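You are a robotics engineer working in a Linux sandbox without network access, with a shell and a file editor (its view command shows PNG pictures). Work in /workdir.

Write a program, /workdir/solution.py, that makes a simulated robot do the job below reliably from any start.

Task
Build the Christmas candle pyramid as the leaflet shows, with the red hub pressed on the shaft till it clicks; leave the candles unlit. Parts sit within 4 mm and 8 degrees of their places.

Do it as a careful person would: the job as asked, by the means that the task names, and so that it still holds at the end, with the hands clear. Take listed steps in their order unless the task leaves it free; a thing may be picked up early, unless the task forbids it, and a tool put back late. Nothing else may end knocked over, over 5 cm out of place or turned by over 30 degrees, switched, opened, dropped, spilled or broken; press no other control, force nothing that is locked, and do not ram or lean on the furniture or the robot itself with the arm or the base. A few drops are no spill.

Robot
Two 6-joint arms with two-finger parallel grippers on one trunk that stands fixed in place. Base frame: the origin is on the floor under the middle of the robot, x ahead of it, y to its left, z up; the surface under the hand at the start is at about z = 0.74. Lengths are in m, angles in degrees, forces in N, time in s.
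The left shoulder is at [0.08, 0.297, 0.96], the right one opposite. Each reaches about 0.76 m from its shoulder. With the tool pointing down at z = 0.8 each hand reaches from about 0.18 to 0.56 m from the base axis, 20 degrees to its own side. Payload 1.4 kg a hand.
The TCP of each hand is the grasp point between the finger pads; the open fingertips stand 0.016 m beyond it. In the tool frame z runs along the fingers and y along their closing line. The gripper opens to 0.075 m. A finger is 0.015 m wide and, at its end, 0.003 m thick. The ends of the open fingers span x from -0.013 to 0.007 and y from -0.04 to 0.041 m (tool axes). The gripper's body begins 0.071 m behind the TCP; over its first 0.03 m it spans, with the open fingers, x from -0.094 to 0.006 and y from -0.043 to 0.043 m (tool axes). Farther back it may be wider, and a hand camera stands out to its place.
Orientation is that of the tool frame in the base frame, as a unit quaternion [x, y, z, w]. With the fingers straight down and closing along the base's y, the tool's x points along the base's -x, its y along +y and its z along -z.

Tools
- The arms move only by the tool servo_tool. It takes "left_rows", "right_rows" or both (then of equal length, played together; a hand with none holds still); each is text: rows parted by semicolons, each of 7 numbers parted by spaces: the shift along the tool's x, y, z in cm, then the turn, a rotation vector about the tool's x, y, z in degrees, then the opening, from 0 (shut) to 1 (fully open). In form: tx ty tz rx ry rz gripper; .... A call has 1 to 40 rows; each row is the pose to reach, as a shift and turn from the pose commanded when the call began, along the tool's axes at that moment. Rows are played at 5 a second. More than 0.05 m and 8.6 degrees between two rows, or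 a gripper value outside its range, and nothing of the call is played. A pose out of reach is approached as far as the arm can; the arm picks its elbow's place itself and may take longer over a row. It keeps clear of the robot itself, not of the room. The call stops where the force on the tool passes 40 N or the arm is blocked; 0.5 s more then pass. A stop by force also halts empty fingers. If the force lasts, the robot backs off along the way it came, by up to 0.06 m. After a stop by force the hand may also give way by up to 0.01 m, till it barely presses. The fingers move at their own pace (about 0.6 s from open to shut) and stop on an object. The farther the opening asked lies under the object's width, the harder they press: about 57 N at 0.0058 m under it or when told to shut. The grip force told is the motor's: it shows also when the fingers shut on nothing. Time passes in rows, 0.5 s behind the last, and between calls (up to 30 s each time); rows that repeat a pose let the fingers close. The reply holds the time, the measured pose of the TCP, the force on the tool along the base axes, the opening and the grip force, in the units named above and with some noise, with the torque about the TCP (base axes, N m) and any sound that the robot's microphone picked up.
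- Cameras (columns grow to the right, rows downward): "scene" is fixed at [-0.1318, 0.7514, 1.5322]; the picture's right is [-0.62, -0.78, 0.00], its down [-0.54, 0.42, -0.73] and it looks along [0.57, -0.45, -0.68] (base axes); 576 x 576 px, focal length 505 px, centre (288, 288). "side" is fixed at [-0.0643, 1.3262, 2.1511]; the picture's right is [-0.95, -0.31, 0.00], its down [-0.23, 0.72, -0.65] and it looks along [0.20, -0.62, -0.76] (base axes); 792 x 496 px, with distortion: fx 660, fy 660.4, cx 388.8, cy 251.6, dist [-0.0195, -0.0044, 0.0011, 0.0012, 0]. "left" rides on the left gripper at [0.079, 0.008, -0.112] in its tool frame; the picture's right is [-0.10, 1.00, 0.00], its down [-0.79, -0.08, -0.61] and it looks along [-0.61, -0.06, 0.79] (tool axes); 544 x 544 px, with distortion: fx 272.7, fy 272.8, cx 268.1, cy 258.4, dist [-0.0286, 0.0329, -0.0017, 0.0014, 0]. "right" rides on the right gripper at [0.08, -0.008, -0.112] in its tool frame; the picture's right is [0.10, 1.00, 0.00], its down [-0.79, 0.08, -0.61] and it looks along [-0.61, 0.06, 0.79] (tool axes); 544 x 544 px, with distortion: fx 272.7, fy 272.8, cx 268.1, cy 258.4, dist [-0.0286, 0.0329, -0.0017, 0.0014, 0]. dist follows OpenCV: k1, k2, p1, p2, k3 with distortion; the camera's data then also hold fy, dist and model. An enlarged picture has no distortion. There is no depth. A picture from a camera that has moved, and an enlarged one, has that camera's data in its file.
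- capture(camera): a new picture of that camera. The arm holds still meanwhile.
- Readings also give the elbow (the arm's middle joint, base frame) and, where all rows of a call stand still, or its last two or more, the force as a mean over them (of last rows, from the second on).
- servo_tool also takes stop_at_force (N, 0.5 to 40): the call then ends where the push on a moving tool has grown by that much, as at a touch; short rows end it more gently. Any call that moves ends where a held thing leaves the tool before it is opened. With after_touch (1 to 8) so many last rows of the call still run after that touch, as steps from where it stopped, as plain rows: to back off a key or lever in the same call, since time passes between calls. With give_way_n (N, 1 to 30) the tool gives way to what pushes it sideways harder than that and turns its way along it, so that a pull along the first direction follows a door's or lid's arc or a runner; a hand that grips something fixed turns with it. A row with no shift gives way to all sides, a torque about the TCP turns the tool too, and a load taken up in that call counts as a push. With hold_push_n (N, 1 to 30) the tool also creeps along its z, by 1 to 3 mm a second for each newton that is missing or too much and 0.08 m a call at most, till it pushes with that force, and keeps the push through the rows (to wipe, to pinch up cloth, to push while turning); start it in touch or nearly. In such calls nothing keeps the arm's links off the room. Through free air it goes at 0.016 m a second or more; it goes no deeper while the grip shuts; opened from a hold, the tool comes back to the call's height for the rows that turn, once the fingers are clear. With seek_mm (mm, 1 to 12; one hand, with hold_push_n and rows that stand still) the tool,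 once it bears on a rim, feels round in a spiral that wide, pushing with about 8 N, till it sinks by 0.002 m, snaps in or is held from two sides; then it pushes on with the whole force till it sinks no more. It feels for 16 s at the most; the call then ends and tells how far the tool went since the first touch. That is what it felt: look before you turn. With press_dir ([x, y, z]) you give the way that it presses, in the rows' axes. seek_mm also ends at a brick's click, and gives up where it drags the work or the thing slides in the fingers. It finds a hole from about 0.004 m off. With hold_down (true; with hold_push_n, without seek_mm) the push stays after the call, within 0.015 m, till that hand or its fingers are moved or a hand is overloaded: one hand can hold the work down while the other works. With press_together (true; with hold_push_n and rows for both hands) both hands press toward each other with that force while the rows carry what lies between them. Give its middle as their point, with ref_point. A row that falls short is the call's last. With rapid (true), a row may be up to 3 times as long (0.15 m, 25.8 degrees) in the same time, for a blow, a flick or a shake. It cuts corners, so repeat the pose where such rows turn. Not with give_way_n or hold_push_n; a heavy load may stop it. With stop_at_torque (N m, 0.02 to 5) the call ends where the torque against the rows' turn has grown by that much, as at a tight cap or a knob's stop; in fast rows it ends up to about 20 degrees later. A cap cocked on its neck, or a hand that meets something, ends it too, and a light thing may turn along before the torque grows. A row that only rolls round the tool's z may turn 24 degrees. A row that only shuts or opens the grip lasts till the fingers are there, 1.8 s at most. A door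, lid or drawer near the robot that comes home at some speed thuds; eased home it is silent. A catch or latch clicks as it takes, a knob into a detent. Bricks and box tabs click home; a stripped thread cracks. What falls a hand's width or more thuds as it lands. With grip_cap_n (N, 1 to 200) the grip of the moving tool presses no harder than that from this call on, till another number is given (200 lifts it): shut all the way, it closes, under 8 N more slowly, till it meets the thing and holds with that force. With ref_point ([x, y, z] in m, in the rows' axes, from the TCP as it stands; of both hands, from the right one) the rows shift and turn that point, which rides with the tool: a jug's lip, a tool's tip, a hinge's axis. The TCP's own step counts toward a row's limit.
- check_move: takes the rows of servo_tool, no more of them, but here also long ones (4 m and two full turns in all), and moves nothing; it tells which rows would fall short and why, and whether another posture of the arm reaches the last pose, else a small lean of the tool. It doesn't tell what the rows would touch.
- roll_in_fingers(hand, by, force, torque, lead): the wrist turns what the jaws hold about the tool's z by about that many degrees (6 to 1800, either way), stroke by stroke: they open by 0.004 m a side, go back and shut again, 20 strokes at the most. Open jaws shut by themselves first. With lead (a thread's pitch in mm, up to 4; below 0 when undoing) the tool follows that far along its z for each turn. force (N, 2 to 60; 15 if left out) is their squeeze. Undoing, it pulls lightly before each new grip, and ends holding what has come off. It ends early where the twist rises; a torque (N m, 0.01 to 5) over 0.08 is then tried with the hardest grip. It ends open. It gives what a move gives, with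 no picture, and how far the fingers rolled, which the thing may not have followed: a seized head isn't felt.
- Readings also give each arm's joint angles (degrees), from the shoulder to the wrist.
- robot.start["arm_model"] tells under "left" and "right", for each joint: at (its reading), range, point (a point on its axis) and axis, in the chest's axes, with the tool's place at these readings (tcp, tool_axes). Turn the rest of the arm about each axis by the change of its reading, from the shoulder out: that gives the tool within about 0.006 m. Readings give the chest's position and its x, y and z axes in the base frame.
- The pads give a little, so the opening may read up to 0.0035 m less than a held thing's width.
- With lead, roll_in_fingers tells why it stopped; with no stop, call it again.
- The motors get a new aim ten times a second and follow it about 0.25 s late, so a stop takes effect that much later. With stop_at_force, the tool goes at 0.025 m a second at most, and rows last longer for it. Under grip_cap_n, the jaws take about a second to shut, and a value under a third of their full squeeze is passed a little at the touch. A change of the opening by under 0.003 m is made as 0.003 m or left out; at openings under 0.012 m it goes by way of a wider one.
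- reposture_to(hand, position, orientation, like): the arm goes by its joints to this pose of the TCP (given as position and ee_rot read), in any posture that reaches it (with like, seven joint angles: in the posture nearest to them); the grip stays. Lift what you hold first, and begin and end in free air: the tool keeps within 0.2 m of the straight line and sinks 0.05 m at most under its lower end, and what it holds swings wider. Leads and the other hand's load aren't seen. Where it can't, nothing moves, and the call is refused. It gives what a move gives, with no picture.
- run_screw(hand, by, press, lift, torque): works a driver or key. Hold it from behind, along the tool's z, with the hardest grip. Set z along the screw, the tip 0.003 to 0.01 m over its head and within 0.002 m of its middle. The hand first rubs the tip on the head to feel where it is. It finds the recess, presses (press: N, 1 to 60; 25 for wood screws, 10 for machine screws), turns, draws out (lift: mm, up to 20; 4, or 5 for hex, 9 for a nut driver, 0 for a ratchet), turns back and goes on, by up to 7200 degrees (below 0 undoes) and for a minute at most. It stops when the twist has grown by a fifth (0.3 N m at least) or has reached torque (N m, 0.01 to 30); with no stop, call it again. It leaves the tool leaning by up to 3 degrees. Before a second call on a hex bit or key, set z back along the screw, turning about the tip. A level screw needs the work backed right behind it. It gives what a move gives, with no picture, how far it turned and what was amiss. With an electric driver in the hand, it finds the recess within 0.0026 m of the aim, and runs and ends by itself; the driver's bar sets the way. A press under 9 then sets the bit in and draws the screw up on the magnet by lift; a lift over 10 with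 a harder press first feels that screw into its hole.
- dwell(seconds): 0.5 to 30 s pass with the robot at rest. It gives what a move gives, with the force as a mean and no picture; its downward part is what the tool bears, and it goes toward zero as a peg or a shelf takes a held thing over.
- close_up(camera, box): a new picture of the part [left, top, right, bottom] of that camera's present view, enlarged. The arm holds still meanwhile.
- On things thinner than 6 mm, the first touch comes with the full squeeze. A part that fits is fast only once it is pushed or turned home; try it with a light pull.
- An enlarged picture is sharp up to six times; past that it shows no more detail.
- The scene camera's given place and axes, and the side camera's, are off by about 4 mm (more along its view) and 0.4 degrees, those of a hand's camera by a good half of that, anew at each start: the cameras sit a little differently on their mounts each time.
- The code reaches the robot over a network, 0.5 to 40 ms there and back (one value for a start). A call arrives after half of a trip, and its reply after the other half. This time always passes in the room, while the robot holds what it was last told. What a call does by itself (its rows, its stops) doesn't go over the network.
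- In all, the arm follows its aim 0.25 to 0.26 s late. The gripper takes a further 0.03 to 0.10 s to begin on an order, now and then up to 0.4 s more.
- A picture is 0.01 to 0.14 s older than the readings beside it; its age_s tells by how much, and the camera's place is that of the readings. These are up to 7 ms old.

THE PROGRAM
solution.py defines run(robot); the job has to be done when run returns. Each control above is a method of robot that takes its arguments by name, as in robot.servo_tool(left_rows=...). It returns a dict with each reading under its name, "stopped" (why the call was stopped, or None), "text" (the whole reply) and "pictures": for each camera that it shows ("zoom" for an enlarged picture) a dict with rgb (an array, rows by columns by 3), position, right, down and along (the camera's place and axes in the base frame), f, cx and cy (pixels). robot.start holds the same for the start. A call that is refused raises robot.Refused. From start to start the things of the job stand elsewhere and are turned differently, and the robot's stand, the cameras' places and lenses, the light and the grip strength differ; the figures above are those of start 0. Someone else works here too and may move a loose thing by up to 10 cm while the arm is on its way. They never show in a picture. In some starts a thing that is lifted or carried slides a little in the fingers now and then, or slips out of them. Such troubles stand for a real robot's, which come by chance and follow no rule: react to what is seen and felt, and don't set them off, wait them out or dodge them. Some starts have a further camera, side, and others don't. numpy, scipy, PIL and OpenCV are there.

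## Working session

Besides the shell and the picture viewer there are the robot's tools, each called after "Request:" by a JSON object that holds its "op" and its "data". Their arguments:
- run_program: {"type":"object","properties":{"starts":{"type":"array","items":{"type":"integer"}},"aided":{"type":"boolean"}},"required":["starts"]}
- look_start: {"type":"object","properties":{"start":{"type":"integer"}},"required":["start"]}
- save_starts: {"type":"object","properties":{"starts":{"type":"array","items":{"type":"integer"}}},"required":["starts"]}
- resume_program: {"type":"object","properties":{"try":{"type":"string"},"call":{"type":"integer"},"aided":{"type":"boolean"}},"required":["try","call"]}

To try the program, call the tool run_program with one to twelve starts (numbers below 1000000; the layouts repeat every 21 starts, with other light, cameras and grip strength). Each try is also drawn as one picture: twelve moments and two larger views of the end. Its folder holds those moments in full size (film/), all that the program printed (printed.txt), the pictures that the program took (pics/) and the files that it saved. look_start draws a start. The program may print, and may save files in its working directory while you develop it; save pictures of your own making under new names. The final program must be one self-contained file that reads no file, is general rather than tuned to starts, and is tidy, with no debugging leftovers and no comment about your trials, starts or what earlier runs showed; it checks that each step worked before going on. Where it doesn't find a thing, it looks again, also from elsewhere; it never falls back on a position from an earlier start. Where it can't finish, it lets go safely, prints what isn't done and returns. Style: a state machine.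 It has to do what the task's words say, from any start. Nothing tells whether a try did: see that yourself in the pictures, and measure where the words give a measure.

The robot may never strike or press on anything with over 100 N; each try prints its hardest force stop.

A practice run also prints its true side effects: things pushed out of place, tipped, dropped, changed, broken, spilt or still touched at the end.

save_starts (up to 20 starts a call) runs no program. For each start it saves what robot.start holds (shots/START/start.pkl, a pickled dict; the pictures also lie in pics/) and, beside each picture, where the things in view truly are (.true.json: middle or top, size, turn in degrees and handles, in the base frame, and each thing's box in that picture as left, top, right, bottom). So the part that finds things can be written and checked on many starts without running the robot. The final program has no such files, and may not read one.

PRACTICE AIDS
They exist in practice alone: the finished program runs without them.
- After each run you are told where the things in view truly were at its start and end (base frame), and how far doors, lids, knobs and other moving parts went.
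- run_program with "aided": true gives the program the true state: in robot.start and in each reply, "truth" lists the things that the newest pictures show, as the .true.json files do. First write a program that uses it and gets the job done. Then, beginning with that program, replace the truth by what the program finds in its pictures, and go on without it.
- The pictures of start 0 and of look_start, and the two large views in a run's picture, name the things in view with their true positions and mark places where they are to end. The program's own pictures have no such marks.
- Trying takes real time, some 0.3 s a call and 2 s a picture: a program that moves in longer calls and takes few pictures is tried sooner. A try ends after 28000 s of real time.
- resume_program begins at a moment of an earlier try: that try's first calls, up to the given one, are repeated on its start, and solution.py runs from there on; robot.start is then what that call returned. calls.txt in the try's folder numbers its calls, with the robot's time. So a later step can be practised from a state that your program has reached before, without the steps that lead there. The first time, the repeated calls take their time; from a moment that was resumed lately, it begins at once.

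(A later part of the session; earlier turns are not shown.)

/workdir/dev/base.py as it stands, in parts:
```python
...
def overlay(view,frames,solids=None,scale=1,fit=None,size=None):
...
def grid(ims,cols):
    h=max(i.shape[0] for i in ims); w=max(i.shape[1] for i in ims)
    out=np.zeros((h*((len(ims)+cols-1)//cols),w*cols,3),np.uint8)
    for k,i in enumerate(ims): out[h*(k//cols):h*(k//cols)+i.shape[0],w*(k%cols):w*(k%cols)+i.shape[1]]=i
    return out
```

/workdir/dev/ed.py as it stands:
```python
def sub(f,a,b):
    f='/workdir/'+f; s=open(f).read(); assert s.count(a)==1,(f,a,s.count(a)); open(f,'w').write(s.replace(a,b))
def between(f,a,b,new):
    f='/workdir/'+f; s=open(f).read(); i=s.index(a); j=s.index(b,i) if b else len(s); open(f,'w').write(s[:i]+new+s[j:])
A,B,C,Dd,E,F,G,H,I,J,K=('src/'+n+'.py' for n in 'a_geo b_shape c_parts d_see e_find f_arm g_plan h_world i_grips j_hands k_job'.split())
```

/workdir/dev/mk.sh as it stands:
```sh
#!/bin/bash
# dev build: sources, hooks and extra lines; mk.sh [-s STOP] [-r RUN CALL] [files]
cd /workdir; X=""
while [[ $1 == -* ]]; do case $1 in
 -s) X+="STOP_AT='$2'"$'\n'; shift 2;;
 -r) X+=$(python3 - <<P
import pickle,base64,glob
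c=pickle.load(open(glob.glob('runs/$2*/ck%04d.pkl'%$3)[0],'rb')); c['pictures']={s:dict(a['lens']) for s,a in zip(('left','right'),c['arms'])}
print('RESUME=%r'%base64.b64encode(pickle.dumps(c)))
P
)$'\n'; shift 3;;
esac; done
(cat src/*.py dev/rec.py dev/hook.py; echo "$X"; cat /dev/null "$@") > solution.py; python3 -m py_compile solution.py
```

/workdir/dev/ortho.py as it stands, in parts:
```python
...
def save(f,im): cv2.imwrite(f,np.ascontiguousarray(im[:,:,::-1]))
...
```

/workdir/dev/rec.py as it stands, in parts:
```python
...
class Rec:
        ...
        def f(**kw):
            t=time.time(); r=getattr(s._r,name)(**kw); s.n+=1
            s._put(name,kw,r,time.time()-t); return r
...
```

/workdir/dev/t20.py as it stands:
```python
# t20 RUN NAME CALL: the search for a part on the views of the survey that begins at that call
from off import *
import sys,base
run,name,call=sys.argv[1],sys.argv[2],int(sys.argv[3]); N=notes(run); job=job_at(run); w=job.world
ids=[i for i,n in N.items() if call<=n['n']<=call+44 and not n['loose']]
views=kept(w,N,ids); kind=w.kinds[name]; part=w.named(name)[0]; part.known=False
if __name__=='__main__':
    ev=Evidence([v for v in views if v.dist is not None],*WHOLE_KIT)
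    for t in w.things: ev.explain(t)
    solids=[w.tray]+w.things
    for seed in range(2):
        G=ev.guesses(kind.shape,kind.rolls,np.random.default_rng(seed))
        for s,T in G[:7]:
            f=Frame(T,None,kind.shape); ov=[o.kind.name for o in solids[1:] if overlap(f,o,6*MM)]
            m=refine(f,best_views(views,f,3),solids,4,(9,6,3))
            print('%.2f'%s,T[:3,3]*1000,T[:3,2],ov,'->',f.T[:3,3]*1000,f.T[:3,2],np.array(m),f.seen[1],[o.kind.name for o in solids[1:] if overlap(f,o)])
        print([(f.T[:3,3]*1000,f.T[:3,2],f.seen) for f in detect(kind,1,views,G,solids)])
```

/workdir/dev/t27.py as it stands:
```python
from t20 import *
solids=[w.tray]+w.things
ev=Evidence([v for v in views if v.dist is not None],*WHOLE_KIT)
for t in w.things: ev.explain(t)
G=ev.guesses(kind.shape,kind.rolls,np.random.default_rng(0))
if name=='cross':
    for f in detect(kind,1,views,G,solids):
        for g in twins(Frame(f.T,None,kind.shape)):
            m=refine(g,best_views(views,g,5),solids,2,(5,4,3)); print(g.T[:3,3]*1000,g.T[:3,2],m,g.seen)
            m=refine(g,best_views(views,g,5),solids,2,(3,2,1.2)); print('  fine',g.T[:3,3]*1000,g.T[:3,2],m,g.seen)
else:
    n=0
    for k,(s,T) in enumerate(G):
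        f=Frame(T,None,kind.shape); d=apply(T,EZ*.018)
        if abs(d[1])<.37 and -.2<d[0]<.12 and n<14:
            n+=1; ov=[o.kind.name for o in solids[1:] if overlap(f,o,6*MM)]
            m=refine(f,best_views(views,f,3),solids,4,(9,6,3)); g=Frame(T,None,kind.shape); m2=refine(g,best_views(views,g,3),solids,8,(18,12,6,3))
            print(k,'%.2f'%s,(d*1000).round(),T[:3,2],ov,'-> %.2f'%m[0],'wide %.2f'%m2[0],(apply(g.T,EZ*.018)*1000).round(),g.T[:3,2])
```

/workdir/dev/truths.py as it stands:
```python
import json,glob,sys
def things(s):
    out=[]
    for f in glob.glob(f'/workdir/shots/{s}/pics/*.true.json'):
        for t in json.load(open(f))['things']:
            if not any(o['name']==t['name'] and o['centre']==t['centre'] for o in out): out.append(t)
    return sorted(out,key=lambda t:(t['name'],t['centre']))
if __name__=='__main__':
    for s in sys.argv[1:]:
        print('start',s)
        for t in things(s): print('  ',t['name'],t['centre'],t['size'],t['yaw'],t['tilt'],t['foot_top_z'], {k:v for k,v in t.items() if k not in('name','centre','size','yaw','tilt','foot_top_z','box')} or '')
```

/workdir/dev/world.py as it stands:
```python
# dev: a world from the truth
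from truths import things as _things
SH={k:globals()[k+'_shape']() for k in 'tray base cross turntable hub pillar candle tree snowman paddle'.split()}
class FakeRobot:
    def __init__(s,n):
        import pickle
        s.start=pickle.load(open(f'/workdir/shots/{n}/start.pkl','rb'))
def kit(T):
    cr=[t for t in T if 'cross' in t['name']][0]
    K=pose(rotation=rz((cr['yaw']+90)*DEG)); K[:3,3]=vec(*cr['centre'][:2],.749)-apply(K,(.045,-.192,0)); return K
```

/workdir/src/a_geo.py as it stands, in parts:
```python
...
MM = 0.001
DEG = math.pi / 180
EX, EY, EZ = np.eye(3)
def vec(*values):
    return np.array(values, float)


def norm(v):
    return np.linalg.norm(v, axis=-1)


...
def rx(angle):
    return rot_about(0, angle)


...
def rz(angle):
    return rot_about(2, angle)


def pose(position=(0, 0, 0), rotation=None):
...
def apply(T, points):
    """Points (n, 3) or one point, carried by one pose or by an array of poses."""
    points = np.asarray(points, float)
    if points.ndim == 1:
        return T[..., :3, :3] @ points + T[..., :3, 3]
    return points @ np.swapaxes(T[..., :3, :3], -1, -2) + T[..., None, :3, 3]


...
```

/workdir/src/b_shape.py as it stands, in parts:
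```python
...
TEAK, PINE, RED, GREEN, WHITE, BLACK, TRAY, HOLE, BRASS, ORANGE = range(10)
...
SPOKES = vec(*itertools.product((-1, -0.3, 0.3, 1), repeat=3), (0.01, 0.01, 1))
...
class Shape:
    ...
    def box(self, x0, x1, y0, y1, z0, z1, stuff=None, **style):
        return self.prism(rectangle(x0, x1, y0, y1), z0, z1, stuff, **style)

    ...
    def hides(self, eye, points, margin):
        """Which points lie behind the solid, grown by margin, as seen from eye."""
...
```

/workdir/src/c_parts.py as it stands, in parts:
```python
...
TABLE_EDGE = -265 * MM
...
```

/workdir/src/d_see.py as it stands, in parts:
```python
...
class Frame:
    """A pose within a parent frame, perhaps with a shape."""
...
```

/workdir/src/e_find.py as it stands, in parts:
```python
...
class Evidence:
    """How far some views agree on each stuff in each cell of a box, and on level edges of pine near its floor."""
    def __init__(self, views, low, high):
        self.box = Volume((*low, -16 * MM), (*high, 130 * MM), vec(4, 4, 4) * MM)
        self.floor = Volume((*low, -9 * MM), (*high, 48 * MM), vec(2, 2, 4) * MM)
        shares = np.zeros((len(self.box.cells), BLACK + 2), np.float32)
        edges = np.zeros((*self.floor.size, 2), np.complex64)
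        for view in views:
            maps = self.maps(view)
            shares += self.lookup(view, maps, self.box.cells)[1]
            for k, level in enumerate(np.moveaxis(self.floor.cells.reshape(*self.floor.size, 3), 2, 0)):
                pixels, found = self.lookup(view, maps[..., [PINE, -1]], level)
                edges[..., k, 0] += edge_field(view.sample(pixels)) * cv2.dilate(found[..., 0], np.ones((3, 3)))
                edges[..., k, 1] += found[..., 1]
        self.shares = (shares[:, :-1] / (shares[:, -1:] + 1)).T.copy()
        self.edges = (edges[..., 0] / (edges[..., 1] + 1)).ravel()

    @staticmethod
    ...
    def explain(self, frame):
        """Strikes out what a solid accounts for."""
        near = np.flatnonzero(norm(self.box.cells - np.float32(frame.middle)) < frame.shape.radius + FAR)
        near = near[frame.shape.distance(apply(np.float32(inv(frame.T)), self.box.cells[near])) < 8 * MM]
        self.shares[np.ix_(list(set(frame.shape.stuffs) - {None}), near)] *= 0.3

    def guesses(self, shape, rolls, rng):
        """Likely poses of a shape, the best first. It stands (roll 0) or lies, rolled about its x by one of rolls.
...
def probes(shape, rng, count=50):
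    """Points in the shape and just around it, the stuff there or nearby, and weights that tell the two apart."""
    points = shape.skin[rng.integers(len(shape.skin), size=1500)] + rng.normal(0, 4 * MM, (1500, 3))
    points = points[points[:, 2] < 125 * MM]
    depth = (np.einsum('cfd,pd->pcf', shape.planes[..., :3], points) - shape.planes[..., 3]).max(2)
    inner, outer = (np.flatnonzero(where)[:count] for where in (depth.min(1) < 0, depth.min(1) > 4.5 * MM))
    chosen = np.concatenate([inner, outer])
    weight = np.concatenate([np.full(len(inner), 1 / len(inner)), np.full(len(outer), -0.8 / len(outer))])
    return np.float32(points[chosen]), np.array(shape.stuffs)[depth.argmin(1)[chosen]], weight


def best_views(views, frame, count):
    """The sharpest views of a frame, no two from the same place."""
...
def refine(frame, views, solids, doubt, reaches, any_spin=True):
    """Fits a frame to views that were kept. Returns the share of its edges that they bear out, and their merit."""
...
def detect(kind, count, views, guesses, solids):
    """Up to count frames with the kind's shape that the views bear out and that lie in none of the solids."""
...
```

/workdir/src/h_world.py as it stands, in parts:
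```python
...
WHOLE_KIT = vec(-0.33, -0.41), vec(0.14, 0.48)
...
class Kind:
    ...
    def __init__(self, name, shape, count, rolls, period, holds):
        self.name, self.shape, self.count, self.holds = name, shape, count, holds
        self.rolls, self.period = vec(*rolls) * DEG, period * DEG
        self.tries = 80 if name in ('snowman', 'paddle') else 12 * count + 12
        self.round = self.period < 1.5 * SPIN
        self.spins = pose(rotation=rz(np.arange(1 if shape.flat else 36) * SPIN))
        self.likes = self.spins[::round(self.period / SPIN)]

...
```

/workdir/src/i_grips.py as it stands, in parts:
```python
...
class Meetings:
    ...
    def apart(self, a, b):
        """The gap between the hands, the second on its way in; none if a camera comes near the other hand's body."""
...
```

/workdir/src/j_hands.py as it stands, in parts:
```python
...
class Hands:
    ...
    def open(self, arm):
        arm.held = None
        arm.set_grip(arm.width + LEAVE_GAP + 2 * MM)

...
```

```bash
cd /workdir/dev; export OMP_NUM_THREADS=1 OPENBLAS_NUM_THREADS=1; grep -n "up=1" ../src/b_shape.py; timeout 500 python3 t27.py 042_start187 turntable 474; cat off.py | head -80
```

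```text
108:    def disc(self, centre, radius, z, inside, outside, up=1):
66 0.37 [-64. 211.  48.] [-0.69  0.71 -0.11] [] -> 0.09 wide 0.11 [-43. 213.  33.] [-0.61  0.79 -0.04]
72 0.37 [-63. 208.  47.] [-0.71  0.7  -0.09] [] -> 0.07 wide 0.07 [-49. 218.  37.] [-0.68  0.73  0.06]
96 0.35 [-61. 214.  50.] [-0.73  0.67 -0.14] [] -> 0.06 wide 0.17 [-34. 227.  25.] [-0.74  0.67  0.08]
101 0.35 [ -34. -318.   69.] [-0.7   0.55 -0.46] [] -> 0.02 wide 0.06 [ -29. -317.   80.] [-0.79  0.4  -0.46]
118 0.34 [-59. 216.  50.] [-0.79  0.6  -0.13] [] -> 0.08 wide 0.19 [-76. 232.  57.] [-0.83  0.25 -0.5 ]
121 0.34 [ -32. -317.   67.] [-0.7   0.54 -0.46] [] -> 0.02 wide 0.10 [ -36. -310.   66.] [-0.68  0.46 -0.57]
131 0.33 [  -4. -353.   47.] [ 0.05  0.99 -0.13] [] -> 0.03 wide 0.13 [   4. -371.   38.] [ 0.02  0.99 -0.11]
138 0.33 [ -68. -348.   74.] [-0.85 -0.37 -0.38] [] -> 0.10 wide 0.15 [ -65. -384.   50.] [-0.87  0.01 -0.49]
157 0.33 [ -39. -318.   62.] [-0.88  0.23 -0.42] [] -> 0.03 wide 0.13 [ -21. -309.   45.] [-0.96  0.26  0.05]
175 0.32 [-52. 210.  47.] [-0.59  0.79 -0.16] [] -> 0.11 wide 0.09 [-42. 211.  36.] [-0.61  0.79 -0.06]
186 0.31 [ -36. -322.   57.] [-0.89  0.26 -0.36] [] -> 0.04 wide 0.42 [  -3. -311.   14.] [-0.84 -0.1   0.53]
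198 0.31 [   2. -357.   25.] [-0.44  0.08  0.9 ] [] -> 0.07 wide 0.18 [  19. -366.   31.] [-0.38  0.21  0.9 ]
203 0.31 [-78. 222.  48.] [-0.87  0.41 -0.26] [] -> 0.23 wide 0.24 [-76. 225.  72.] [-0.78  0.28 -0.56]
204 0.31 [ -36. -336.   19.] [ 0.28 -0.11  0.95] [] -> 0.09 wide 0.10 [ -20. -317.   18.] [ 0.3  -0.16  0.94]
# offline harness: restore a checkpoint on a stand-in robot, replay the logged looks
from base import *
import glob,pickle
from fake import Fake
_h=open('/workdir/dev/hook.py').read(); exec(_h[_h.index('_ARM='):_h.index('_choose=')])
def log(*a): print(*a)
import base as _b; _b.log=log
def rundir(run): return sorted(glob.glob(f'/workdir/runs/{run}') or glob.glob(f'/workdir/runs/{run}*'))[0]
_kinds={}; _prep=Kind.prepare
def _prep2(self,arm):
    if self.name not in _kinds: _prep(self,arm); _kinds[self.name]=self.grasps,self.widths,self.costs,self.square
    self.grasps,self.widths,self.costs,self.square=_kinds[self.name]
Kind.prepare=_prep2
make_kinds=functools.cache(make_kinds); tray_shape=functools.cache(tray_shape); palm_shape=functools.cache(palm_shape); finger_shape=functools.cache(finger_shape); camera_shape=functools.cache(camera_shape)
def job_at(run,ck='end'):
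    d=rundir(run); r=Fake(int(d.split('start')[1])%21,False); r.n=0; job=Job(r)
    c=pickle.load(open(f'{d}/end.pkl' if ck=='end' else f'{d}/ck{ck:04d}.pkl','rb')); restore(job,c)
    for a in job.world.arms:
        r.T[a.side]=a.command; r.r[a.side+'_position']=list(a.command[:3,3]); r.r[a.side+'_ee_rot']=list(Rotation.from_matrix(a.command[:3,:3]).as_quat()); r.r[a.side+'_gripper_width']=a.width
    return job
def set_state(w,st):
    fr=w.parts+[None]*0
    for a,d in zip(w.arms,st['arms']):
        a.hand.local=d['T']; a.camera.local=d['cam']; a.stalk.local=pose(d['cam'][:3,3]); a.width=d['width']; a.gain=d['gain']; a.held=None
        for f,s in zip(a.fingers,(1,-1)): f.local=pose((0,s*a.width/2,0))
    for t,(n,T,p) in zip(w.parts,st['things']):
        t.known=n!='?'; t.parent=None; t.local=T
    for t,(n,T,p) in zip(w.parts,st['things']):
        if p is not None:
            Frame.attach(t,w.parts[p] if p>=0 else w.arms[p+2].hand)
            if p<0: w.arms[p+2].held=t
def notes(run):
    d=rundir(run); L=load(d); P={}
    for e in L:
        if e['name']!='note' and e['r']['pictures'] and e['name']!='start': P[e['pic']]=e
    return {e['kw']['id']:dict(e['kw'],n=e['n'],get=lambda e=e:[(pic(d,P[k]),s) for k,s in e['kw']['pics']]) for e in L if e['name']=='note' and e['tag']=='fit'}
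def views_of(w,n,when='after'):
    set_state(w,n[when]); arm={a.side:a for a in w.arms}
    return [View(p,arm[s].camera,arm[s].gain) for p,s in n['get']()]
def kept(w,N,ids):
    return [v.keep(w.hands()) for i in ids for v in views_of(w,N[i])]
```

```bash
cd /workdir/dev; export OMP_NUM_THREADS=1 OPENBLAS_NUM_THREADS=1; cat sv.py; cat > t29.py <<'EOF'
from t20 import *
import off, base
def probes2(shape, rng, count=50):
    points = shape.skin[rng.integers(len(shape.skin), size=1500)] + rng.normal(0, 4 * MM, (1500, 3))
    points = points[points[:, 2] < 125 * MM]
    depth = (np.einsum('cfd,pd->pcf', shape.planes[..., :3], points) - shape.planes[..., 3]).max(2)
    covered = np.mean([shape.hides(eye, 2 * points - eye, 0) for eye in SPOKES[::5]], 0)
    inner, outer = (np.flatnonzero(where)[:count] for where in (depth.min(1) < 0, (depth.min(1) > 4.5 * MM) & (covered < LIM)))
    print('probes',len(inner),len(outer))
    chosen = np.concatenate([inner, outer])
    weight = np.concatenate([np.full(len(inner), 1 / len(inner)), np.full(len(outer), -0.8 / len(outer))])
    return np.float32(points[chosen]), np.array(shape.stuffs)[depth.argmin(1)[chosen]], weight
solids=[w.tray]+w.things
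ev=Evidence([v for v in views if v.dist is not None],*WHOLE_KIT)
for t in w.things: ev.explain(t)
for LIM in (2,0.6,0.4):
    base.probes=probes2
    for seed in range(2):
        G=ev.guesses(kind.shape,kind.rolls,np.random.default_rng(seed))
        for s,T in G[:4]: print(LIM,'%.2f'%s,(apply(T,EZ*.018)*1000).round(),T[:3,2])
        print([(f.T[:3,3]*1000,f.T[:3,2],f.seen) for f in detect(kind,1,views,G,solids)])
EOF
timeout 500 python3 t29.py 042_start187 turntable 474
```

```text
# sv.py RUNDIR... : the first survey again, against the truth
from off import *
from truths import things as true_things
import base as _b
NAMES={'base':'pyramid base','turntable':'turntable','snowman':'snowman','tree':'fir tree','pillar':'pillar','cross':'cross','paddle':'paddle','candle':'candle','hub':'hub'}
for run in sys.argv[1:]:
    k=int(run.split('start')[1]); r=Fake(k%21,False); r.n=0; job=Job(r); w=job.world; N=notes(run)
    ids=[i for i in N if not N[i]['loose'] and len(N[i]['pics'])==2 and N[i]['n']<=45]
    views=kept(w,N,ids); stand=N[ids[3]]['after']['arms'][0]['stand']
    for p in w.parts: p.known=False; p.parent=None
    got=[]; _b.log=log=lambda *a: got.append(a); t0=time.time()
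    for _ in range(3):
        if len(w.things)<len(w.parts): w.find(views,*WHOLE_KIT)
    bad=[]; off=[]
    T=[t for t in true_things(k) if any(v in t['name'] for v in NAMES.values())]
    b=next(t for t in T if 'base' in t['name']); shift=job.base.middle-apply(stand,np.array(b['centre']))
    for t in T:
        n=next(n for n,v in NAMES.items() if v in t['name']); c=apply(stand,np.array(t['centre']))+shift
        P=[p for p in w.things if p.kind.name==n]
        mid=lambda p: apply(p.T,(p.shape.skin.min(0)+p.shape.skin.max(0))/2)
        p=min(P,key=lambda p:norm(mid(p)-c),default=None); d=norm(mid(p)-c)*1000 if p else 999
        if d>9 or n in('tree','snowman') and abs(math.acos(min(1,p.T[2,2]))/DEG-t['tilt'])>12: bad.append('%s %.0f tilt %.0f/%.0f'%(n,d,math.acos(min(1,p.T[2,2]))/DEG if p else 0,t['tilt']))
    sh={}
    for g in got:
        if g[0].strip()=='found': sh[g[1]]=min(sh.get(g[1],9),float(g[2]))
    print(run,len(w.things),'%.0fs'%(time.time()-t0),' '.join('%s %.2f'%(n[:4],v) for n,v in sh.items()),'BAD' if bad else '',bad or '',flush=True)
probes 50 50
2 0.47 [ -13. -423.   12.] [-0.13  0.06  0.99]
2 0.45 [ -74. -436.   49.] [-0.93  0.22 -0.3 ]
2 0.45 [ -15. -406.   47.] [ 0.14  0.99 -0.08]
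2 0.45 [ -74. -436.   49.] [-0.93  0.23 -0.3 ]
[]
probes 50 50
2 0.49 [ -14. -404.   45.] [ 0.18  0.98 -0.07]
2 0.43 [ -34. -451.   20.] [-0.02 -0.02  1.  ]
2 0.43 [ -38. -402.   52.] [-0.07  1.   -0.06]
2 0.43 [-280.   52.   69.] [ 1.   -0.01  0.09]
[]
probes 50 50
0.6 0.58 [ -10. -443.    9.] [-0.23  0.07  0.97]
0.6 0.56 [ -23. -442.   15.] [-0.19  0.31  0.93]
0.6 0.56 [ -13. -443.    4.] [-0.05  0.05  1.  ]
0.6 0.55 [ -20. -447.   -4.] [0. 0. 1.]
[]
probes 50 50
0.6 0.55 [ -78. -433.  119.] [ 0.56  0.51 -0.65]
0.6 0.54 [ -15. -447.   12.] [-0.19  0.24  0.95]
0.6 0.53 [ -21. -445.    6.] [0. 0. 1.]
0.6 0.53 [ -16. -445.    7.] [0. 0. 1.]
[]
probes 50 50
0.4 0.57 [  -7. -440.    6.] [-0.19  0.01  0.98]
0.4 0.57 [  -6. -438.   14.] [-0.35 -0.03  0.94]
0.4 0.56 [ -17. -447.   -5.] [0. 0. 1.]
0.4 0.56 [ -20. -447.   -1.] [0. 0. 1.]
[]
probes 50 50
0.4 0.59 [ -22. -451.    5.] [-0.08  0.01  1.  ]
0.4 0.58 [ -14. -439.   31.] [-0.65  0.08  0.75]
0.4 0.57 [ -16. -435.   27.] [-0.6 -0.   0.8]
0.4 0.57 [ -27. -445.    8.] [ 0.01 -0.25  0.97]
[]
```

```bash
cd /workdir/dev; export OMP_NUM_THREADS=1 OPENBLAS_NUM_THREADS=1; cat > t30.py <<'EOF'
from t20 import *
solids=[w.tray]+w.things
ev=Evidence([v for v in views if v.dist is not None],*WHOLE_KIT)
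S=ev.shares[WHITE].reshape(ev.box.size)
for t in w.things: ev.explain(t)
S2=ev.shares[WHITE].reshape(ev.box.size)
ims=[]
for z in (4,8,12):
    im=(np.clip(S2[::-1,::-1,z],0,1)*255).astype(np.uint8); ims.append(cv2.resize(np.dstack([im]*3),(500,500*im.shape[0]//im.shape[1]),interpolation=cv2.INTER_NEAREST))
    ims[-1]=cv2.copyMakeBorder(ims[-1],0,500-ims[-1].shape[0],0,0,cv2.BORDER_CONSTANT)
best=None
for h in range(0,360,45):
    R=rz(h*DEG)@rx(14*DEG); f=Frame(pose(vec(-3,-311,18)*MM-R@EZ*.018,R),None,kind.shape); V=best_views(views,f,3)
    m=refine(f,V,solids,4,(9,6,3)); print(h,m,apply(f.T,EZ*.018)*1000,f.T[:3,2])
    if best is None or m[1]>best[0]: best=m[1],f,V
ims+=[overlay(v,[best[1]],size=500) for v in best[2]]; save('/workdir/tmp/a.png',grid(ims,3))
EOF
timeout 500 python3 t30.py 042_start187 turntable 474; grep -n "def resemblance" -B22 -A12 ../src/d_see.py
```

```text
0 (np.float64(0.8417985012489592), np.float64(5.680710559472433)) [  -0.41 -310.9    17.73] [-0.23 -0.04  0.97]
45 (np.float64(0.8638704930095659), np.float64(6.568822773933373)) [  -0.38 -310.88   17.7 ] [-0.23 -0.04  0.97]
90 (np.float64(0.8648255813953488), np.float64(6.648710809518642)) [  -0.37 -310.89   17.69] [-0.23 -0.04  0.97]
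135 (np.float64(0.8590116279069767), np.float64(6.525927599739904)) [  -0.39 -310.89   17.68] [-0.23 -0.04  0.97]
180 (np.float64(0.8598066298342542), np.float64(6.737849059723682)) [  -0.48 -310.9    17.94] [-0.22 -0.04  0.97]
225 (np.float64(0.8657949070887818), np.float64(6.88259043442408)) [  -0.52 -310.91   18.  ] [-0.22 -0.04  0.97]
270 (np.float64(0.8819875776397516), np.float64(7.227881177023468)) [  -0.52 -310.91   18.01] [-0.22 -0.04  0.97]
315 (np.float64(0.8417985012489592), np.float64(5.680710559472433)) [  -0.42 -310.9    17.74] [-0.23 -0.04  0.97]
37-
38-
39-def log_colour(rgb):
40-    """Brightness, warmth (red over blue) and hue (purple over green), all as logarithms."""
41-    return np.log(rgb + np.float32(8)) @ np.float32([(1 / 3, 1, 1), (1 / 3, 0, -2), (1 / 3, -1, 1)])
42-
43-
44-GREY = 140
45-CONTRAST = np.float32((1, 1.4, 1.4))
46-COLOUR_RANGES = np.float32([
47-    [(2.8, 0.4, 0.04), (5.5, 1.3, 0.42)],        # TEAK
48-    [(3.4, 0.3, -0.22), (5.6, 1.08, 0.0)],       # PINE
49-    [(2.8, 0.75, 0.75), (5.2, 2.2, 2.2)],        # RED
50-    [(2.6, -0.25, -1.6), (4.7, 0.15, -0.7)],     # GREEN
51-    [(4.2, 0.04, -0.05), (6.0, 0.18, 0.05)],     # WHITE
52-    [(1.0, 0.0, -0.1), (4.5, 0.2, 0.12)],        # BLACK
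53-    [(1.0, -0.25, -0.12), (5.5, 0.04, 0.06)],    # TRAY
54-    [(1.0, -1.0, -1.0), (3.9, 2.2, 2.2)],        # HOLE
55-    [(4.0, 0.0, -0.65), (6.0, 1.3, 0.05)],       # BRASS
56-    [(3.5, 0.8, -0.25), (5.4, 2.0, 0.35)]])      # ORANGE
57-
58-
59:def resemblance(logs, stuff, softness=(0.4, 0.14, 0.1)):
60-    """How well balanced colours suit a stuff, from 0 to 1."""
61-    ranges = COLOUR_RANGES[stuff]
62-    excess = np.maximum(np.maximum(ranges[..., 0, :] - logs, logs - ranges[..., 1, :]), 0)
63-    return 1 / (1 + excess ** 2 @ np.float32(softness) ** -2)
64-
65-
66-class View:
67-    """A picture and the frame of its camera. Pixels here are those of a lens without distortion.
68-    The gain, once it is known, makes the tray a neutral GREY."""
69-
70-    def __init__(self, picture, camera, gain=None):
71-        self.camera, self.gain, self.blinds = camera, gain, []
```

View /workdir/tmp/a.png

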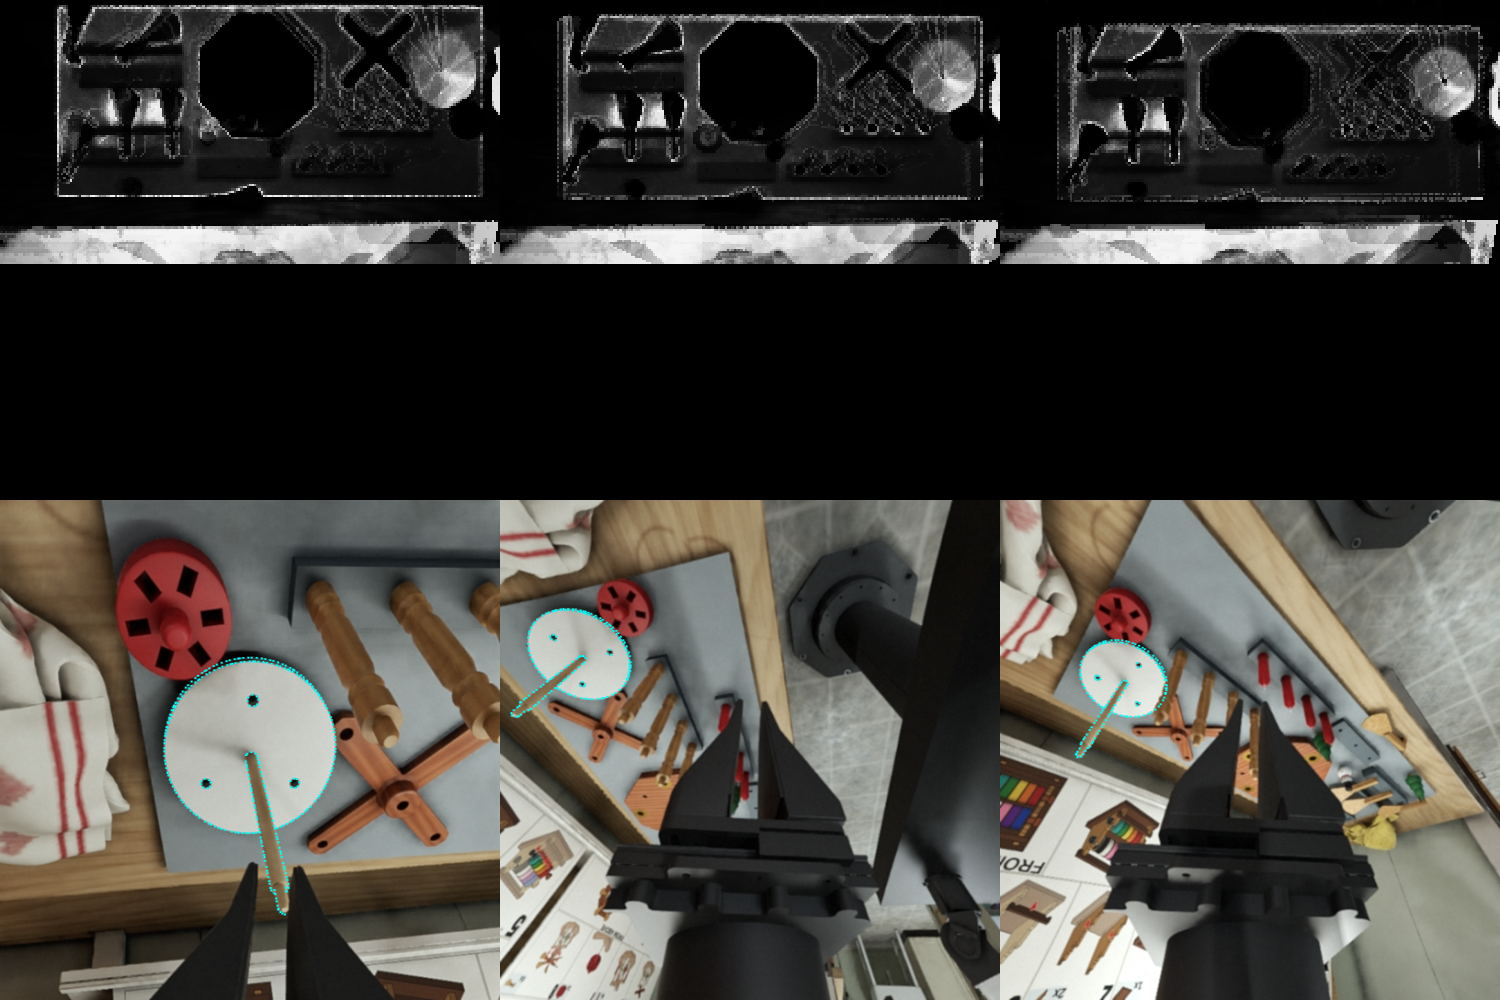

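```bash
cd /workdir/dev; export OMP_NUM_THREADS=1 OPENBLAS_NUM_THREADS=1; cat > t31.py <<'EOF'
from t20 import *
import off, base
probes1=base.probes
def probes2(shape, rng, count=50):
    points = shape.skin[rng.integers(len(shape.skin), size=1500)] + rng.normal(0, 4 * MM, (1500, 3))
    points = points[points[:, 2] < 125 * MM]
    depth = (np.einsum('cfd,pd->pcf', shape.planes[..., :3], points) - shape.planes[..., 3]).max(2)
    covered = np.mean([shape.hides(eye, 2 * points - eye, 0) for eye in SPOKES[::5]], 0)
    inner, outer = (np.flatnonzero(where)[:count] for where in (depth.min(1) < 0, (depth.min(1) > 4.5 * MM) & (covered < 0.5)))
    chosen = np.concatenate([inner, outer])
    weight = np.concatenate([np.full(len(inner), 1 / len(inner)), np.full(len(outer), -0.8 / len(outer))])
    return np.float32(points[chosen]), np.array(shape.stuffs)[depth.argmin(1)[chosen]], weight
solids=[w.tray]+w.things
ev=Evidence([v for v in views if v.dist is not None],*WHOLE_KIT)
for t in w.things: ev.explain(t)
S=ev.shares.reshape(-1,*ev.box.size); S[:,[0,-1]]=0; S[:,:,[0,-1]]=0
for pr in (probes1,probes2):
    base.probes=pr
    for seed in range(3):
        G=ev.guesses(kind.shape,kind.rolls,np.random.default_rng(seed))
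        for s,T in G[:3]: print(pr.__name__,'%.2f'%s,(apply(T,EZ*.018)*1000).round(),T[:3,2])
        print([(k,round(float(s),2)) for k,(s,T) in enumerate(G) if norm(apply(T,EZ*.018)-vec(0,-311,18)*MM)<15*MM][:3],[(f.T[:3,3]*1000,f.T[:3,2],f.seen) for f in detect(kind,1,views,G,solids)])
EOF
timeout 500 python3 t31.py 042_start187 turntable 474
```

```text
probes 0.48 [ -25. -401.   54.] [ 0.04  1.   -0.05]
probes 0.47 [ -17. -400.   59.] [ 0.03  0.99 -0.11]
probes 0.43 [-283.  147.   33.] [ 0.49 -0.2   0.85]
[(114, 0.33), (171, 0.31)] []
probes 0.59 [ -40. -402.   54.] [ 0.06  1.   -0.01]
probes 0.58 [ -12. -402.   44.] [-0.07 -1.    0.02]
probes 0.45 [-321.  191.   51.] [ 1.   -0.04  0.02]
[] []
probes 0.50 [ -40. -398.   51.] [-0.17 -0.98  0.08]
probes 0.48 [ -34. -400.   47.] [ 0.17  0.98 -0.1 ]
probes 0.48 [ -27. -401.   43.] [ 0.15  0.98 -0.12]
[] []
probes2 0.54 [ -34. -401.   50.] [-0.11  0.99 -0.01]
probes2 0.53 [ -23. -402.   56.] [ 0.1   0.99 -0.06]
probes2 0.50 [ -30. -404.   45.] [ 0.02 -1.   -0.07]
[(117, 0.4), (135, 0.39), (143, 0.39)] []
probes2 0.57 [-296.  188.   42.] [ 0.64 -0.38  0.67]
probes2 0.56 [-297.  192.   44.] [ 0.64 -0.42  0.64]
probes2 0.54 [ -28. -403.   44.] [-0.04  0.99 -0.09]
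[(199, 0.42)] []
probes2 0.58 [ -27. -401.   45.] [-0.09 -0.99  0.08]
probes2 0.56 [-305.  147.   62.] [0.66 0.45 0.6 ]
probes2 0.56 [-304.  154.   55.] [0.55 0.36 0.75]
[(207, 0.42), (269, 0.4)] []
```

```bash
cd /workdir/dev; export OMP_NUM_THREADS=1 OPENBLAS_NUM_THREADS=1; python3 - <<'EOF'
s=open('t31.py').read()
s=s.replace("S=ev.shares.reshape(-1,*ev.box.size); S[:,[0,-1]]=0; S[:,:,[0,-1]]=0\n","ev.shares*=ev.box.cells[:,0]>TABLE_EDGE; kind.tries=80\n").replace("for s,T in G[:3]","for s,T in G[:1]")
open('t31.py','w').write(s)
EOF
timeout 550 python3 t31.py 042_start187 turntable 474
```

```text
probes 0.51 [   2. -407.   51.] [ 0.13  0.99 -0.06]
[(113, 0.31), (118, 0.31), (134, 0.3)] []
probes 0.45 [-258. -384.   63.] [ 0.99 -0.13 -0.06]
[(158, 0.29), (192, 0.28), (255, 0.27)] []
probes 0.49 [ -21. -403.   49.] [-0.16 -0.99  0.03]
[(231, 0.27)] []
probes2 0.53 [ -20. -447.   -5.] [0. 0. 1.]
[(50, 0.42), (73, 0.39), (75, 0.39)] [(array([   3.61, -310.12,    0.35]), array([-0.23, -0.04,  0.97]), (np.float64(0.8835), np.int64(644)))]
probes2 0.61 [ -83. -448.  117.] [ 0.5   0.39 -0.77]
[(156, 0.37), (226, 0.36)] [(array([   2.9 , -310.4 ,    1.11]), array([-0.15, -0.02,  0.99]), (np.float64(0.6728971962616822), np.int64(656)))]
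probes2 0.61 [ -13. -449.   -4.] [0. 0. 1.]
[(83, 0.42), (84, 0.42), (108, 0.41)] [(array([   3.66, -310.11,    0.31]), array([-0.23, -0.04,  0.97]), (np.float64(0.8735632183908046), np.int64(639)))]
```

```bash
cd /workdir/dev; export OMP_NUM_THREADS=1 OPENBLAS_NUM_THREADS=1; cat > /tmp/e.py <<'EOF'
from ed import *
sub(E, '''        self.edges = (edges[..., 0] / (edges[..., 1] + 1)).ravel()
''', '''        self.shares[WHITE] *= self.box.cells[:, 0] > TABLE_EDGE
        self.edges = (edges[..., 0] / (edges[..., 1] + 1)).ravel()
''')
sub(E, '''    """Points in the shape and just around it, the stuff there or nearby, and weights that tell the two apart."""''',
'''    """Points in the shape and just off its outline, the stuff there or nearby, and weights that tell the two apart."""''')
sub(E, '''    inner, outer = (np.flatnonzero(where)[:count] for where in (depth.min(1) < 0, depth.min(1) > 4.5 * MM))
''', '''    beside = np.mean([shape.hides(eye, 2 * points - eye, 0) for eye in SPOKES[::5]], 0) < 0.5
    inner, outer = (np.flatnonzero(where)[:count] for where in (depth.min(1) < 0, beside & (depth.min(1) > 4.5 * MM)))
''')
sub(H, "80 if name in ('snowman', 'paddle')", "80 if name in ('snowman', 'turntable', 'paddle')")
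EOF
PYTHONPATH=$PYTHONPATH:/workdir/dev python3 /tmp/e.py && ./mk.sh; cd /workdir/dev; ls ../runs | grep -E "^(039|040|041)" > /tmp/list; wc -l /tmp/list; (python3 sv.py $(sed -n '1~2p' /tmp/list) > ../tmp/sv1 2>&1 &) ; timeout 570 python3 sv.py $(sed -n '2~2p' /tmp/list) > ../tmp/sv2 2>&1; cat ../tmp/sv1 ../tmp/sv2
```

```text
36 /tmp/list
Traceback (most recent call last):
  File "/workdir/dev/sv.py", line 9, in <module>
    views=kept(w,N,ids); stand=N[ids[3]]['after']['arms'][0]['stand']
  File "/workdir/dev/off.py", line 41, in kept
    return [v.keep(w.hands()) for i in ids for v in views_of(w,N[i])]
                                                    ~~~~~~~~^^^^^^^^
  File "/workdir/dev/off.py", line 39, in views_of
    return [View(p,arm[s].camera,arm[s].gain) for p,s in n['get']()]
                                                         ~~~~~~~~^^
  File "/workdir/dev/off.py", line 36, in <lambda>
    return {e['kw']['id']:dict(e['kw'],n=e['n'],get=lambda e=e:[(pic(d,P[k]),s) for k,s in e['kw']['pics']]) for e in L if e['name']=='note' and e['tag']=='fit'}
                                                                 ~~~^^^^^^^^
  File "/workdir/dev/logs.py", line 18, in pic
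    p['rgb']=cv2.imread(picfile(run,e,cam))[:,:,::-1].copy()
                        ~~~~~~~^^^^^^^^^^^
  File "/workdir/dev/logs.py", line 14, in picfile
    return f"{run}/pics/{numbers(run)[e['pic']]:03d}_{cam}.png"
                         ~~~~~~~~~~~~^^^^^^^^^^
IndexError: list index out of range
Traceback (most recent call last):
  File "/workdir/dev/sv.py", line 9, in <module>
    views=kept(w,N,ids); stand=N[ids[3]]['after']['arms'][0]['stand']
  File "/workdir/dev/off.py", line 41, in kept
    return [v.keep(w.hands()) for i in ids for v in views_of(w,N[i])]
                                                    ~~~~~~~~^^^^^^^^
  File "/workdir/dev/off.py", line 39, in views_of
    return [View(p,arm[s].camera,arm[s].gain) for p,s in n['get']()]
                                                         ~~~~~~~~^^
  File "/workdir/dev/off.py", line 36, in <lambda>
    return {e['kw']['id']:dict(e['kw'],n=e['n'],get=lambda e=e:[(pic(d,P[k]),s) for k,s in e['kw']['pics']]) for e in L if e['name']=='note' and e['tag']=='fit'}
                                                                 ~~~^^^^^^^^
  File "/workdir/dev/logs.py", line 18, in pic
    p['rgb']=cv2.imread(picfile(run,e,cam))[:,:,::-1].copy()
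                        ~~~~~~~^^^^^^^^^^^
  File "/workdir/dev/logs.py", line 14, in picfile
    return f"{run}/pics/{numbers(run)[e['pic']]:03d}_{cam}.png"
                         ~~~~~~~~~~~~^^^^^^^^^^
IndexError: list index out of range
```

```bash
cd /workdir; for d in runs/0{36,39,40,41,42,43,44}*; do echo -n "$(basename $d):$(ls $d/pics 2>/dev/null | wc -l) "; done; echo; df -h /workdir | tail -1; du -sh runs
```

```text
036_start102:0 036_start84:0 036_start86:0 036_start87:0 036_start88:0 036_start89:0 036_start90:0 036_start92:0 036_start95:0 036_start97:0 036_start98:0 036_start99:0 039_start105:0 039_start106:0 039_start112:0 039_start113:0 039_start114:0 039_start115:0 039_start117:0 039_start118:0 039_start121:0 039_start122:0 039_start124:0 039_start125:0 040_start126:0 040_start127:0 040_start128:0 040_start129:0 040_start130:0 040_start131:0 040_start132:0 040_start137:0 040_start140:0 040_start141:0 040_start143:0 040_start144:0 041_start149:1288 041_start150:1392 041_start154:1196 041_start155:1342 041_start156:1242 041_start157:1590 041_start159:1288 041_start160:1288 041_start162:1228 041_start163:1352 041_start166:1370 041_start167:1468 042_start168:718 042_start169:686 042_start170:996 042_start172:1068 042_start174:618 042_start175:588 042_start176:592 042_start179:2080 042_start182:656 042_start184:582 042_start186:584 042_start187:572 043_start189:1302 043_start190:1250 043_start192:1136 043_start193:1750 043_start194:1256 043_start196:1280 043_start197:1260 043_start199:1462 043_start200:1168 043_start203:1334 043_start205:1354 043_start208:1398 044_start192:1466 044_start199:1312 
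/dev/vda        252G   15G   67G  18% /
13G	runs
```

```bash
cd /workdir/dev; export OMP_NUM_THREADS=1 OPENBLAS_NUM_THREADS=1; ls ../runs | grep -E "^(041|042|044)" > /tmp/list; (python3 sv.py $(sed -n '1~2p' /tmp/list) > ../tmp/sv1 2>&1 &) ; timeout 570 python3 sv.py $(sed -n '2~2p' /tmp/list) > ../tmp/sv2 2>&1; cat ../tmp/sv1 ../tmp/sv2
```

```text
Traceback (most recent call last):
  File "/workdir/dev/sv.py", line 16, in <module>
    b=next(t for t in T if 'base' in t['name']); shift=job.base.middle-apply(stand,np.array(b['centre']))
StopIteration
Traceback (most recent call last):
  File "/workdir/dev/sv.py", line 16, in <module>
    b=next(t for t in T if 'base' in t['name']); shift=job.base.middle-apply(stand,np.array(b['centre']))
StopIteration
```

```bash
cd /workdir/dev; cat truths.py; ls ../shots | tr '\n' ' '; ls ../runs/041_start149 | head -20
```

```text
import json,glob,sys
def things(s):
    out=[]
    for f in glob.glob(f'/workdir/shots/{s}/pics/*.true.json'):
        for t in json.load(open(f))['things']:
            if not any(o['name']==t['name'] and o['centre']==t['centre'] for o in out): out.append(t)
    return sorted(out,key=lambda t:(t['name'],t['centre']))
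if __name__=='__main__':
    for s in sys.argv[1:]:
        print('start',s)
        for t in things(s): print('  ',t['name'],t['centre'],t['size'],t['yaw'],t['tilt'],t['foot_top_z'], {k:v for k,v in t.items() if k not in('name','centre','size','yaw','tilt','foot_top_z','box')} or '')
0 1 10 11 12 13 14 15 16 17 18 19 2 20 21 22 23 24 25 26 27 28 29 3 30 31 32 33 34 35 36 37 38 39 4 5 6 7 8 9 calls.txt
ck0047.pkl
ck0091.pkl
ck0131.pkl
ck0167.pkl
ck0204.pkl
ck0241.pkl
ck0278.pkl
ck0315.pkl
ck0352.pkl
ck0410.pkl
ck0450.pkl
ck0487.pkl
ck0528.pkl
ck0564.pkl
ck0604.pkl
ck0643.pkl
ck0698.pkl
ck0735.pkl
ck0755.pkl
```

```bash
cd /workdir/dev; export OMP_NUM_THREADS=1 OPENBLAS_NUM_THREADS=1; sed -i 's/true_things(k) if/true_things(k%21) if/' sv.py; (python3 sv.py $(sed -n '1~2p' /tmp/list) > ../tmp/sv1 2>&1 &) ; timeout 570 python3 sv.py $(sed -n '2~2p' /tmp/list) > ../tmp/sv2 2>&1; cat ../tmp/sv1 ../tmp/sv2
```

```text
041_start149 21 36s base 0.94 cand 0.58 pill 0.75 tree 0.83 hub 0.90 cros 0.94 turn 0.95 snow 0.81 padd 0.81  
041_start154 21 38s base 0.89 cand 0.69 pill 0.68 tree 0.85 hub 0.96 cros 0.87 turn 0.96 snow 0.80 padd 0.88  
041_start156 21 34s base 0.95 cand 0.60 pill 0.78 tree 0.56 hub 0.95 cros 0.96 turn 0.97 snow 0.84 padd 0.81  
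041_start159 21 36s base 0.91 cand 0.68 pill 0.69 tree 0.57 hub 0.94 cros 0.89 turn 0.97 snow 0.89 padd 0.88  
041_start162 21 40s base 0.93 cand 0.72 pill 0.67 tree 0.71 hub 0.97 cros 0.94 turn 0.97 snow 0.81 padd 0.83  
041_start166 21 41s base 0.90 cand 0.91 pill 0.83 tree 0.85 hub 0.95 cros 0.94 turn 0.96 snow 0.71 padd 0.82  
042_start168 21 41s base 0.89 cand 0.92 pill 0.68 tree 0.83 hub 0.93 cros 0.91 turn 0.93 snow 0.78 padd 0.85  
042_start170 21 40s base 0.91 cand 0.57 pill 0.70 tree 0.76 hub 0.96 cros 0.93 turn 0.96 snow 0.78 padd 0.80  
042_start174 21 45s base 0.92 cand 0.81 pill 0.75 tree 0.70 hub 0.95 cros 0.94 turn 0.94 snow 0.74 padd 0.87  
042_start176 21 43s base 0.94 cand 0.70 pill 0.83 tree 0.80 hub 0.95 cros 0.94 turn 0.95 snow 0.84 padd 0.80  
042_start182 21 44s base 0.92 cand 0.81 pill 0.76 tree 0.63 hub 0.94 cros 0.94 turn 0.96 snow 0.87 padd 0.65  
042_start186 21 47s base 0.91 cand 0.79 pill 0.81 tree 0.75 hub 0.94 cros 0.95 turn 0.94 snow 0.80 padd 0.83  
044_start192 21 44s base 0.92 cand 0.85 pill 0.76 tree 0.76 hub 0.93 cros 0.90 turn 0.93 snow 0.79 padd 0.79 BAD ['tree 9 tilt 0/0']
041_start150 21 36s base 0.92 cand 0.86 pill 0.79 tree 0.69 hub 0.96 cros 0.95 turn 0.96 snow 0.81 padd 0.78 BAD ['tree 11 tilt 0/0']
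041_start155 21 37s base 0.93 cand 0.64 pill 0.74 tree 0.77 hub 0.91 cros 0.95 turn 0.96 snow 0.85 padd 0.80  
041_start157 21 34s base 0.95 cand 0.66 pill 0.78 tree 0.77 hub 0.95 cros 0.94 turn 0.92 snow 0.84 padd 0.84  
041_start160 21 39s base 0.89 cand 0.72 pill 0.85 tree 0.81 hub 0.96 cros 0.93 turn 0.98 snow 0.83 padd 0.80  
041_start163 21 41s base 0.93 cand 0.69 pill 0.85 tree 0.83 hub 0.95 cros 0.96 turn 0.94 snow 0.60 padd 0.83  
041_start167 21 40s base 0.91 cand 0.91 pill 0.72 tree 0.77 hub 0.96 cros 0.95 turn 0.96 snow 0.80 padd 0.87  
042_start169 21 41s base 0.92 cand 0.58 pill 0.61 tree 0.74 hub 0.92 cros 0.93 turn 0.96 snow 0.83 padd 0.84  
042_start172 21 42s base 0.90 cand 0.80 pill 0.85 tree 0.78 hub 0.94 cros 0.95 turn 0.98 snow 0.70 padd 0.85  
042_start175 21 45s base 0.89 cand 0.68 pill 0.72 tree 0.84 hub 0.95 cros 0.94 turn 0.95 snow 0.75 padd 0.85  
042_start179 21 40s base 0.91 cand 0.68 pill 0.65 tree 0.82 hub 0.95 cros 0.93 turn 0.90 snow 0.86 padd 0.88  
042_start184 21 45s base 0.93 cand 0.70 pill 0.83 tree 0.84 hub 0.93 cros 0.95 turn 0.95 snow 0.65 padd 0.84  
042_start187 21 46s base 0.93 cand 0.76 pill 0.84 tree 0.85 hub 0.95 cros 0.94 turn 0.94 snow 0.74 padd 0.85  
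044_start199 21 44s base 0.93 cand 0.62 pill 0.71 tree 0.80 hub 0.92 cros 0.92 turn 0.93 snow 0.78 padd 0.83  
```

```bash
cd /workdir/dev; export OMP_NUM_THREADS=1 OPENBLAS_NUM_THREADS=1; grep "found tree" ../runs/041_start150/dev.txt | head -2; python3 truths.py 3 | grep tree; grep -l "slid_poses" t*.py; grep -H "regain" ../runs/04[124]*/dev.txt | head -20; for r in ../runs/042*; do echo $(basename $r) $(awk '/^== survey/{c=$4} /found/{if(c>40) print $2":"c":"$3}' $r/dev.txt); done
```

```text
   found tree 0.84 [-196.02  317.      0.39] tilt 0 yaw 91
   found tree 0.76 [-190.87 -257.6     4.04] tilt 0 yaw -131
   wooden fir tree [0.37, 0.534, 0.782] [0.03, 0.03, 0.067] -152.0 0 [0.749, 0.816] 
   wooden fir tree [0.377, -0.04, 0.782] [0.03, 0.03, 0.067] -35.0 0 [0.749, 0.816] 
t17.py
t18.py
t3.py
../runs/041_start157/dev.txt:   regain 0.93 [-0.02 -0.26  0.03 -0.46  0.67  0.21]
../runs/041_start157/dev.txt:   regain 0.91 [-0.08  0.02  0.12 -0.13 -0.01 -0.03]
../runs/041_start157/dev.txt:   regain 0.91 [-0.44  0.42  0.35 -1.05 -0.36  0.1 ]
../runs/041_start159/dev.txt:   regain 0.95 [-0.19 -0.23  0.19 -0.12  1.77  0.26]
../runs/041_start167/dev.txt:   regain 0.79 [-0.09  0.15  0.46  0.16  0.3   0.13]
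../runs/042_start179/dev.txt:   regain 0.59 [-42.95  -2.06  15.6    0.83 -18.31  -0.21]
../runs/042_start179/dev.txt:   regain 0.73 [ 0.5  -0.18 -0.53  0.06  0.   -0.04]
../runs/042_start179/dev.txt:   regain 0.76 [-0.21 -0.07 -0.29 -0.19 -0.58  0.14]
../runs/042_start179/dev.txt:   regain 0.77 [ 0.07 -0.27  0.11 -0.03  0.22  0.24]
../runs/042_start179/dev.txt:   regain 0.75 [-0.19 -0.18  0.22  0.28 -0.03 -0.05]
../runs/042_start179/dev.txt:   regain 0.82 [ 0.1   0.11  0.49 -0.24  0.42  0.18]
042_start168 turntable:73:0.92 tree:292:0.80
042_start169 turntable:109:0.96 cross:470:0.95
042_start170 cross:701:0.84 cross:747:0.93
042_start172 cross:405:0.83 paddle:405:0.89
042_start174 turntable:70:0.84
042_start175 turntable:84:0.94
042_start176 cross:377:0.94
042_start179 turntable:604:0.71 snowman:604:0.75 tree:752:0.52 tree:1409:0.57
042_start182 turntable:70:0.93
042_start184
042_start186 cross:389:0.95
042_start187 paddle:90:0.94
```

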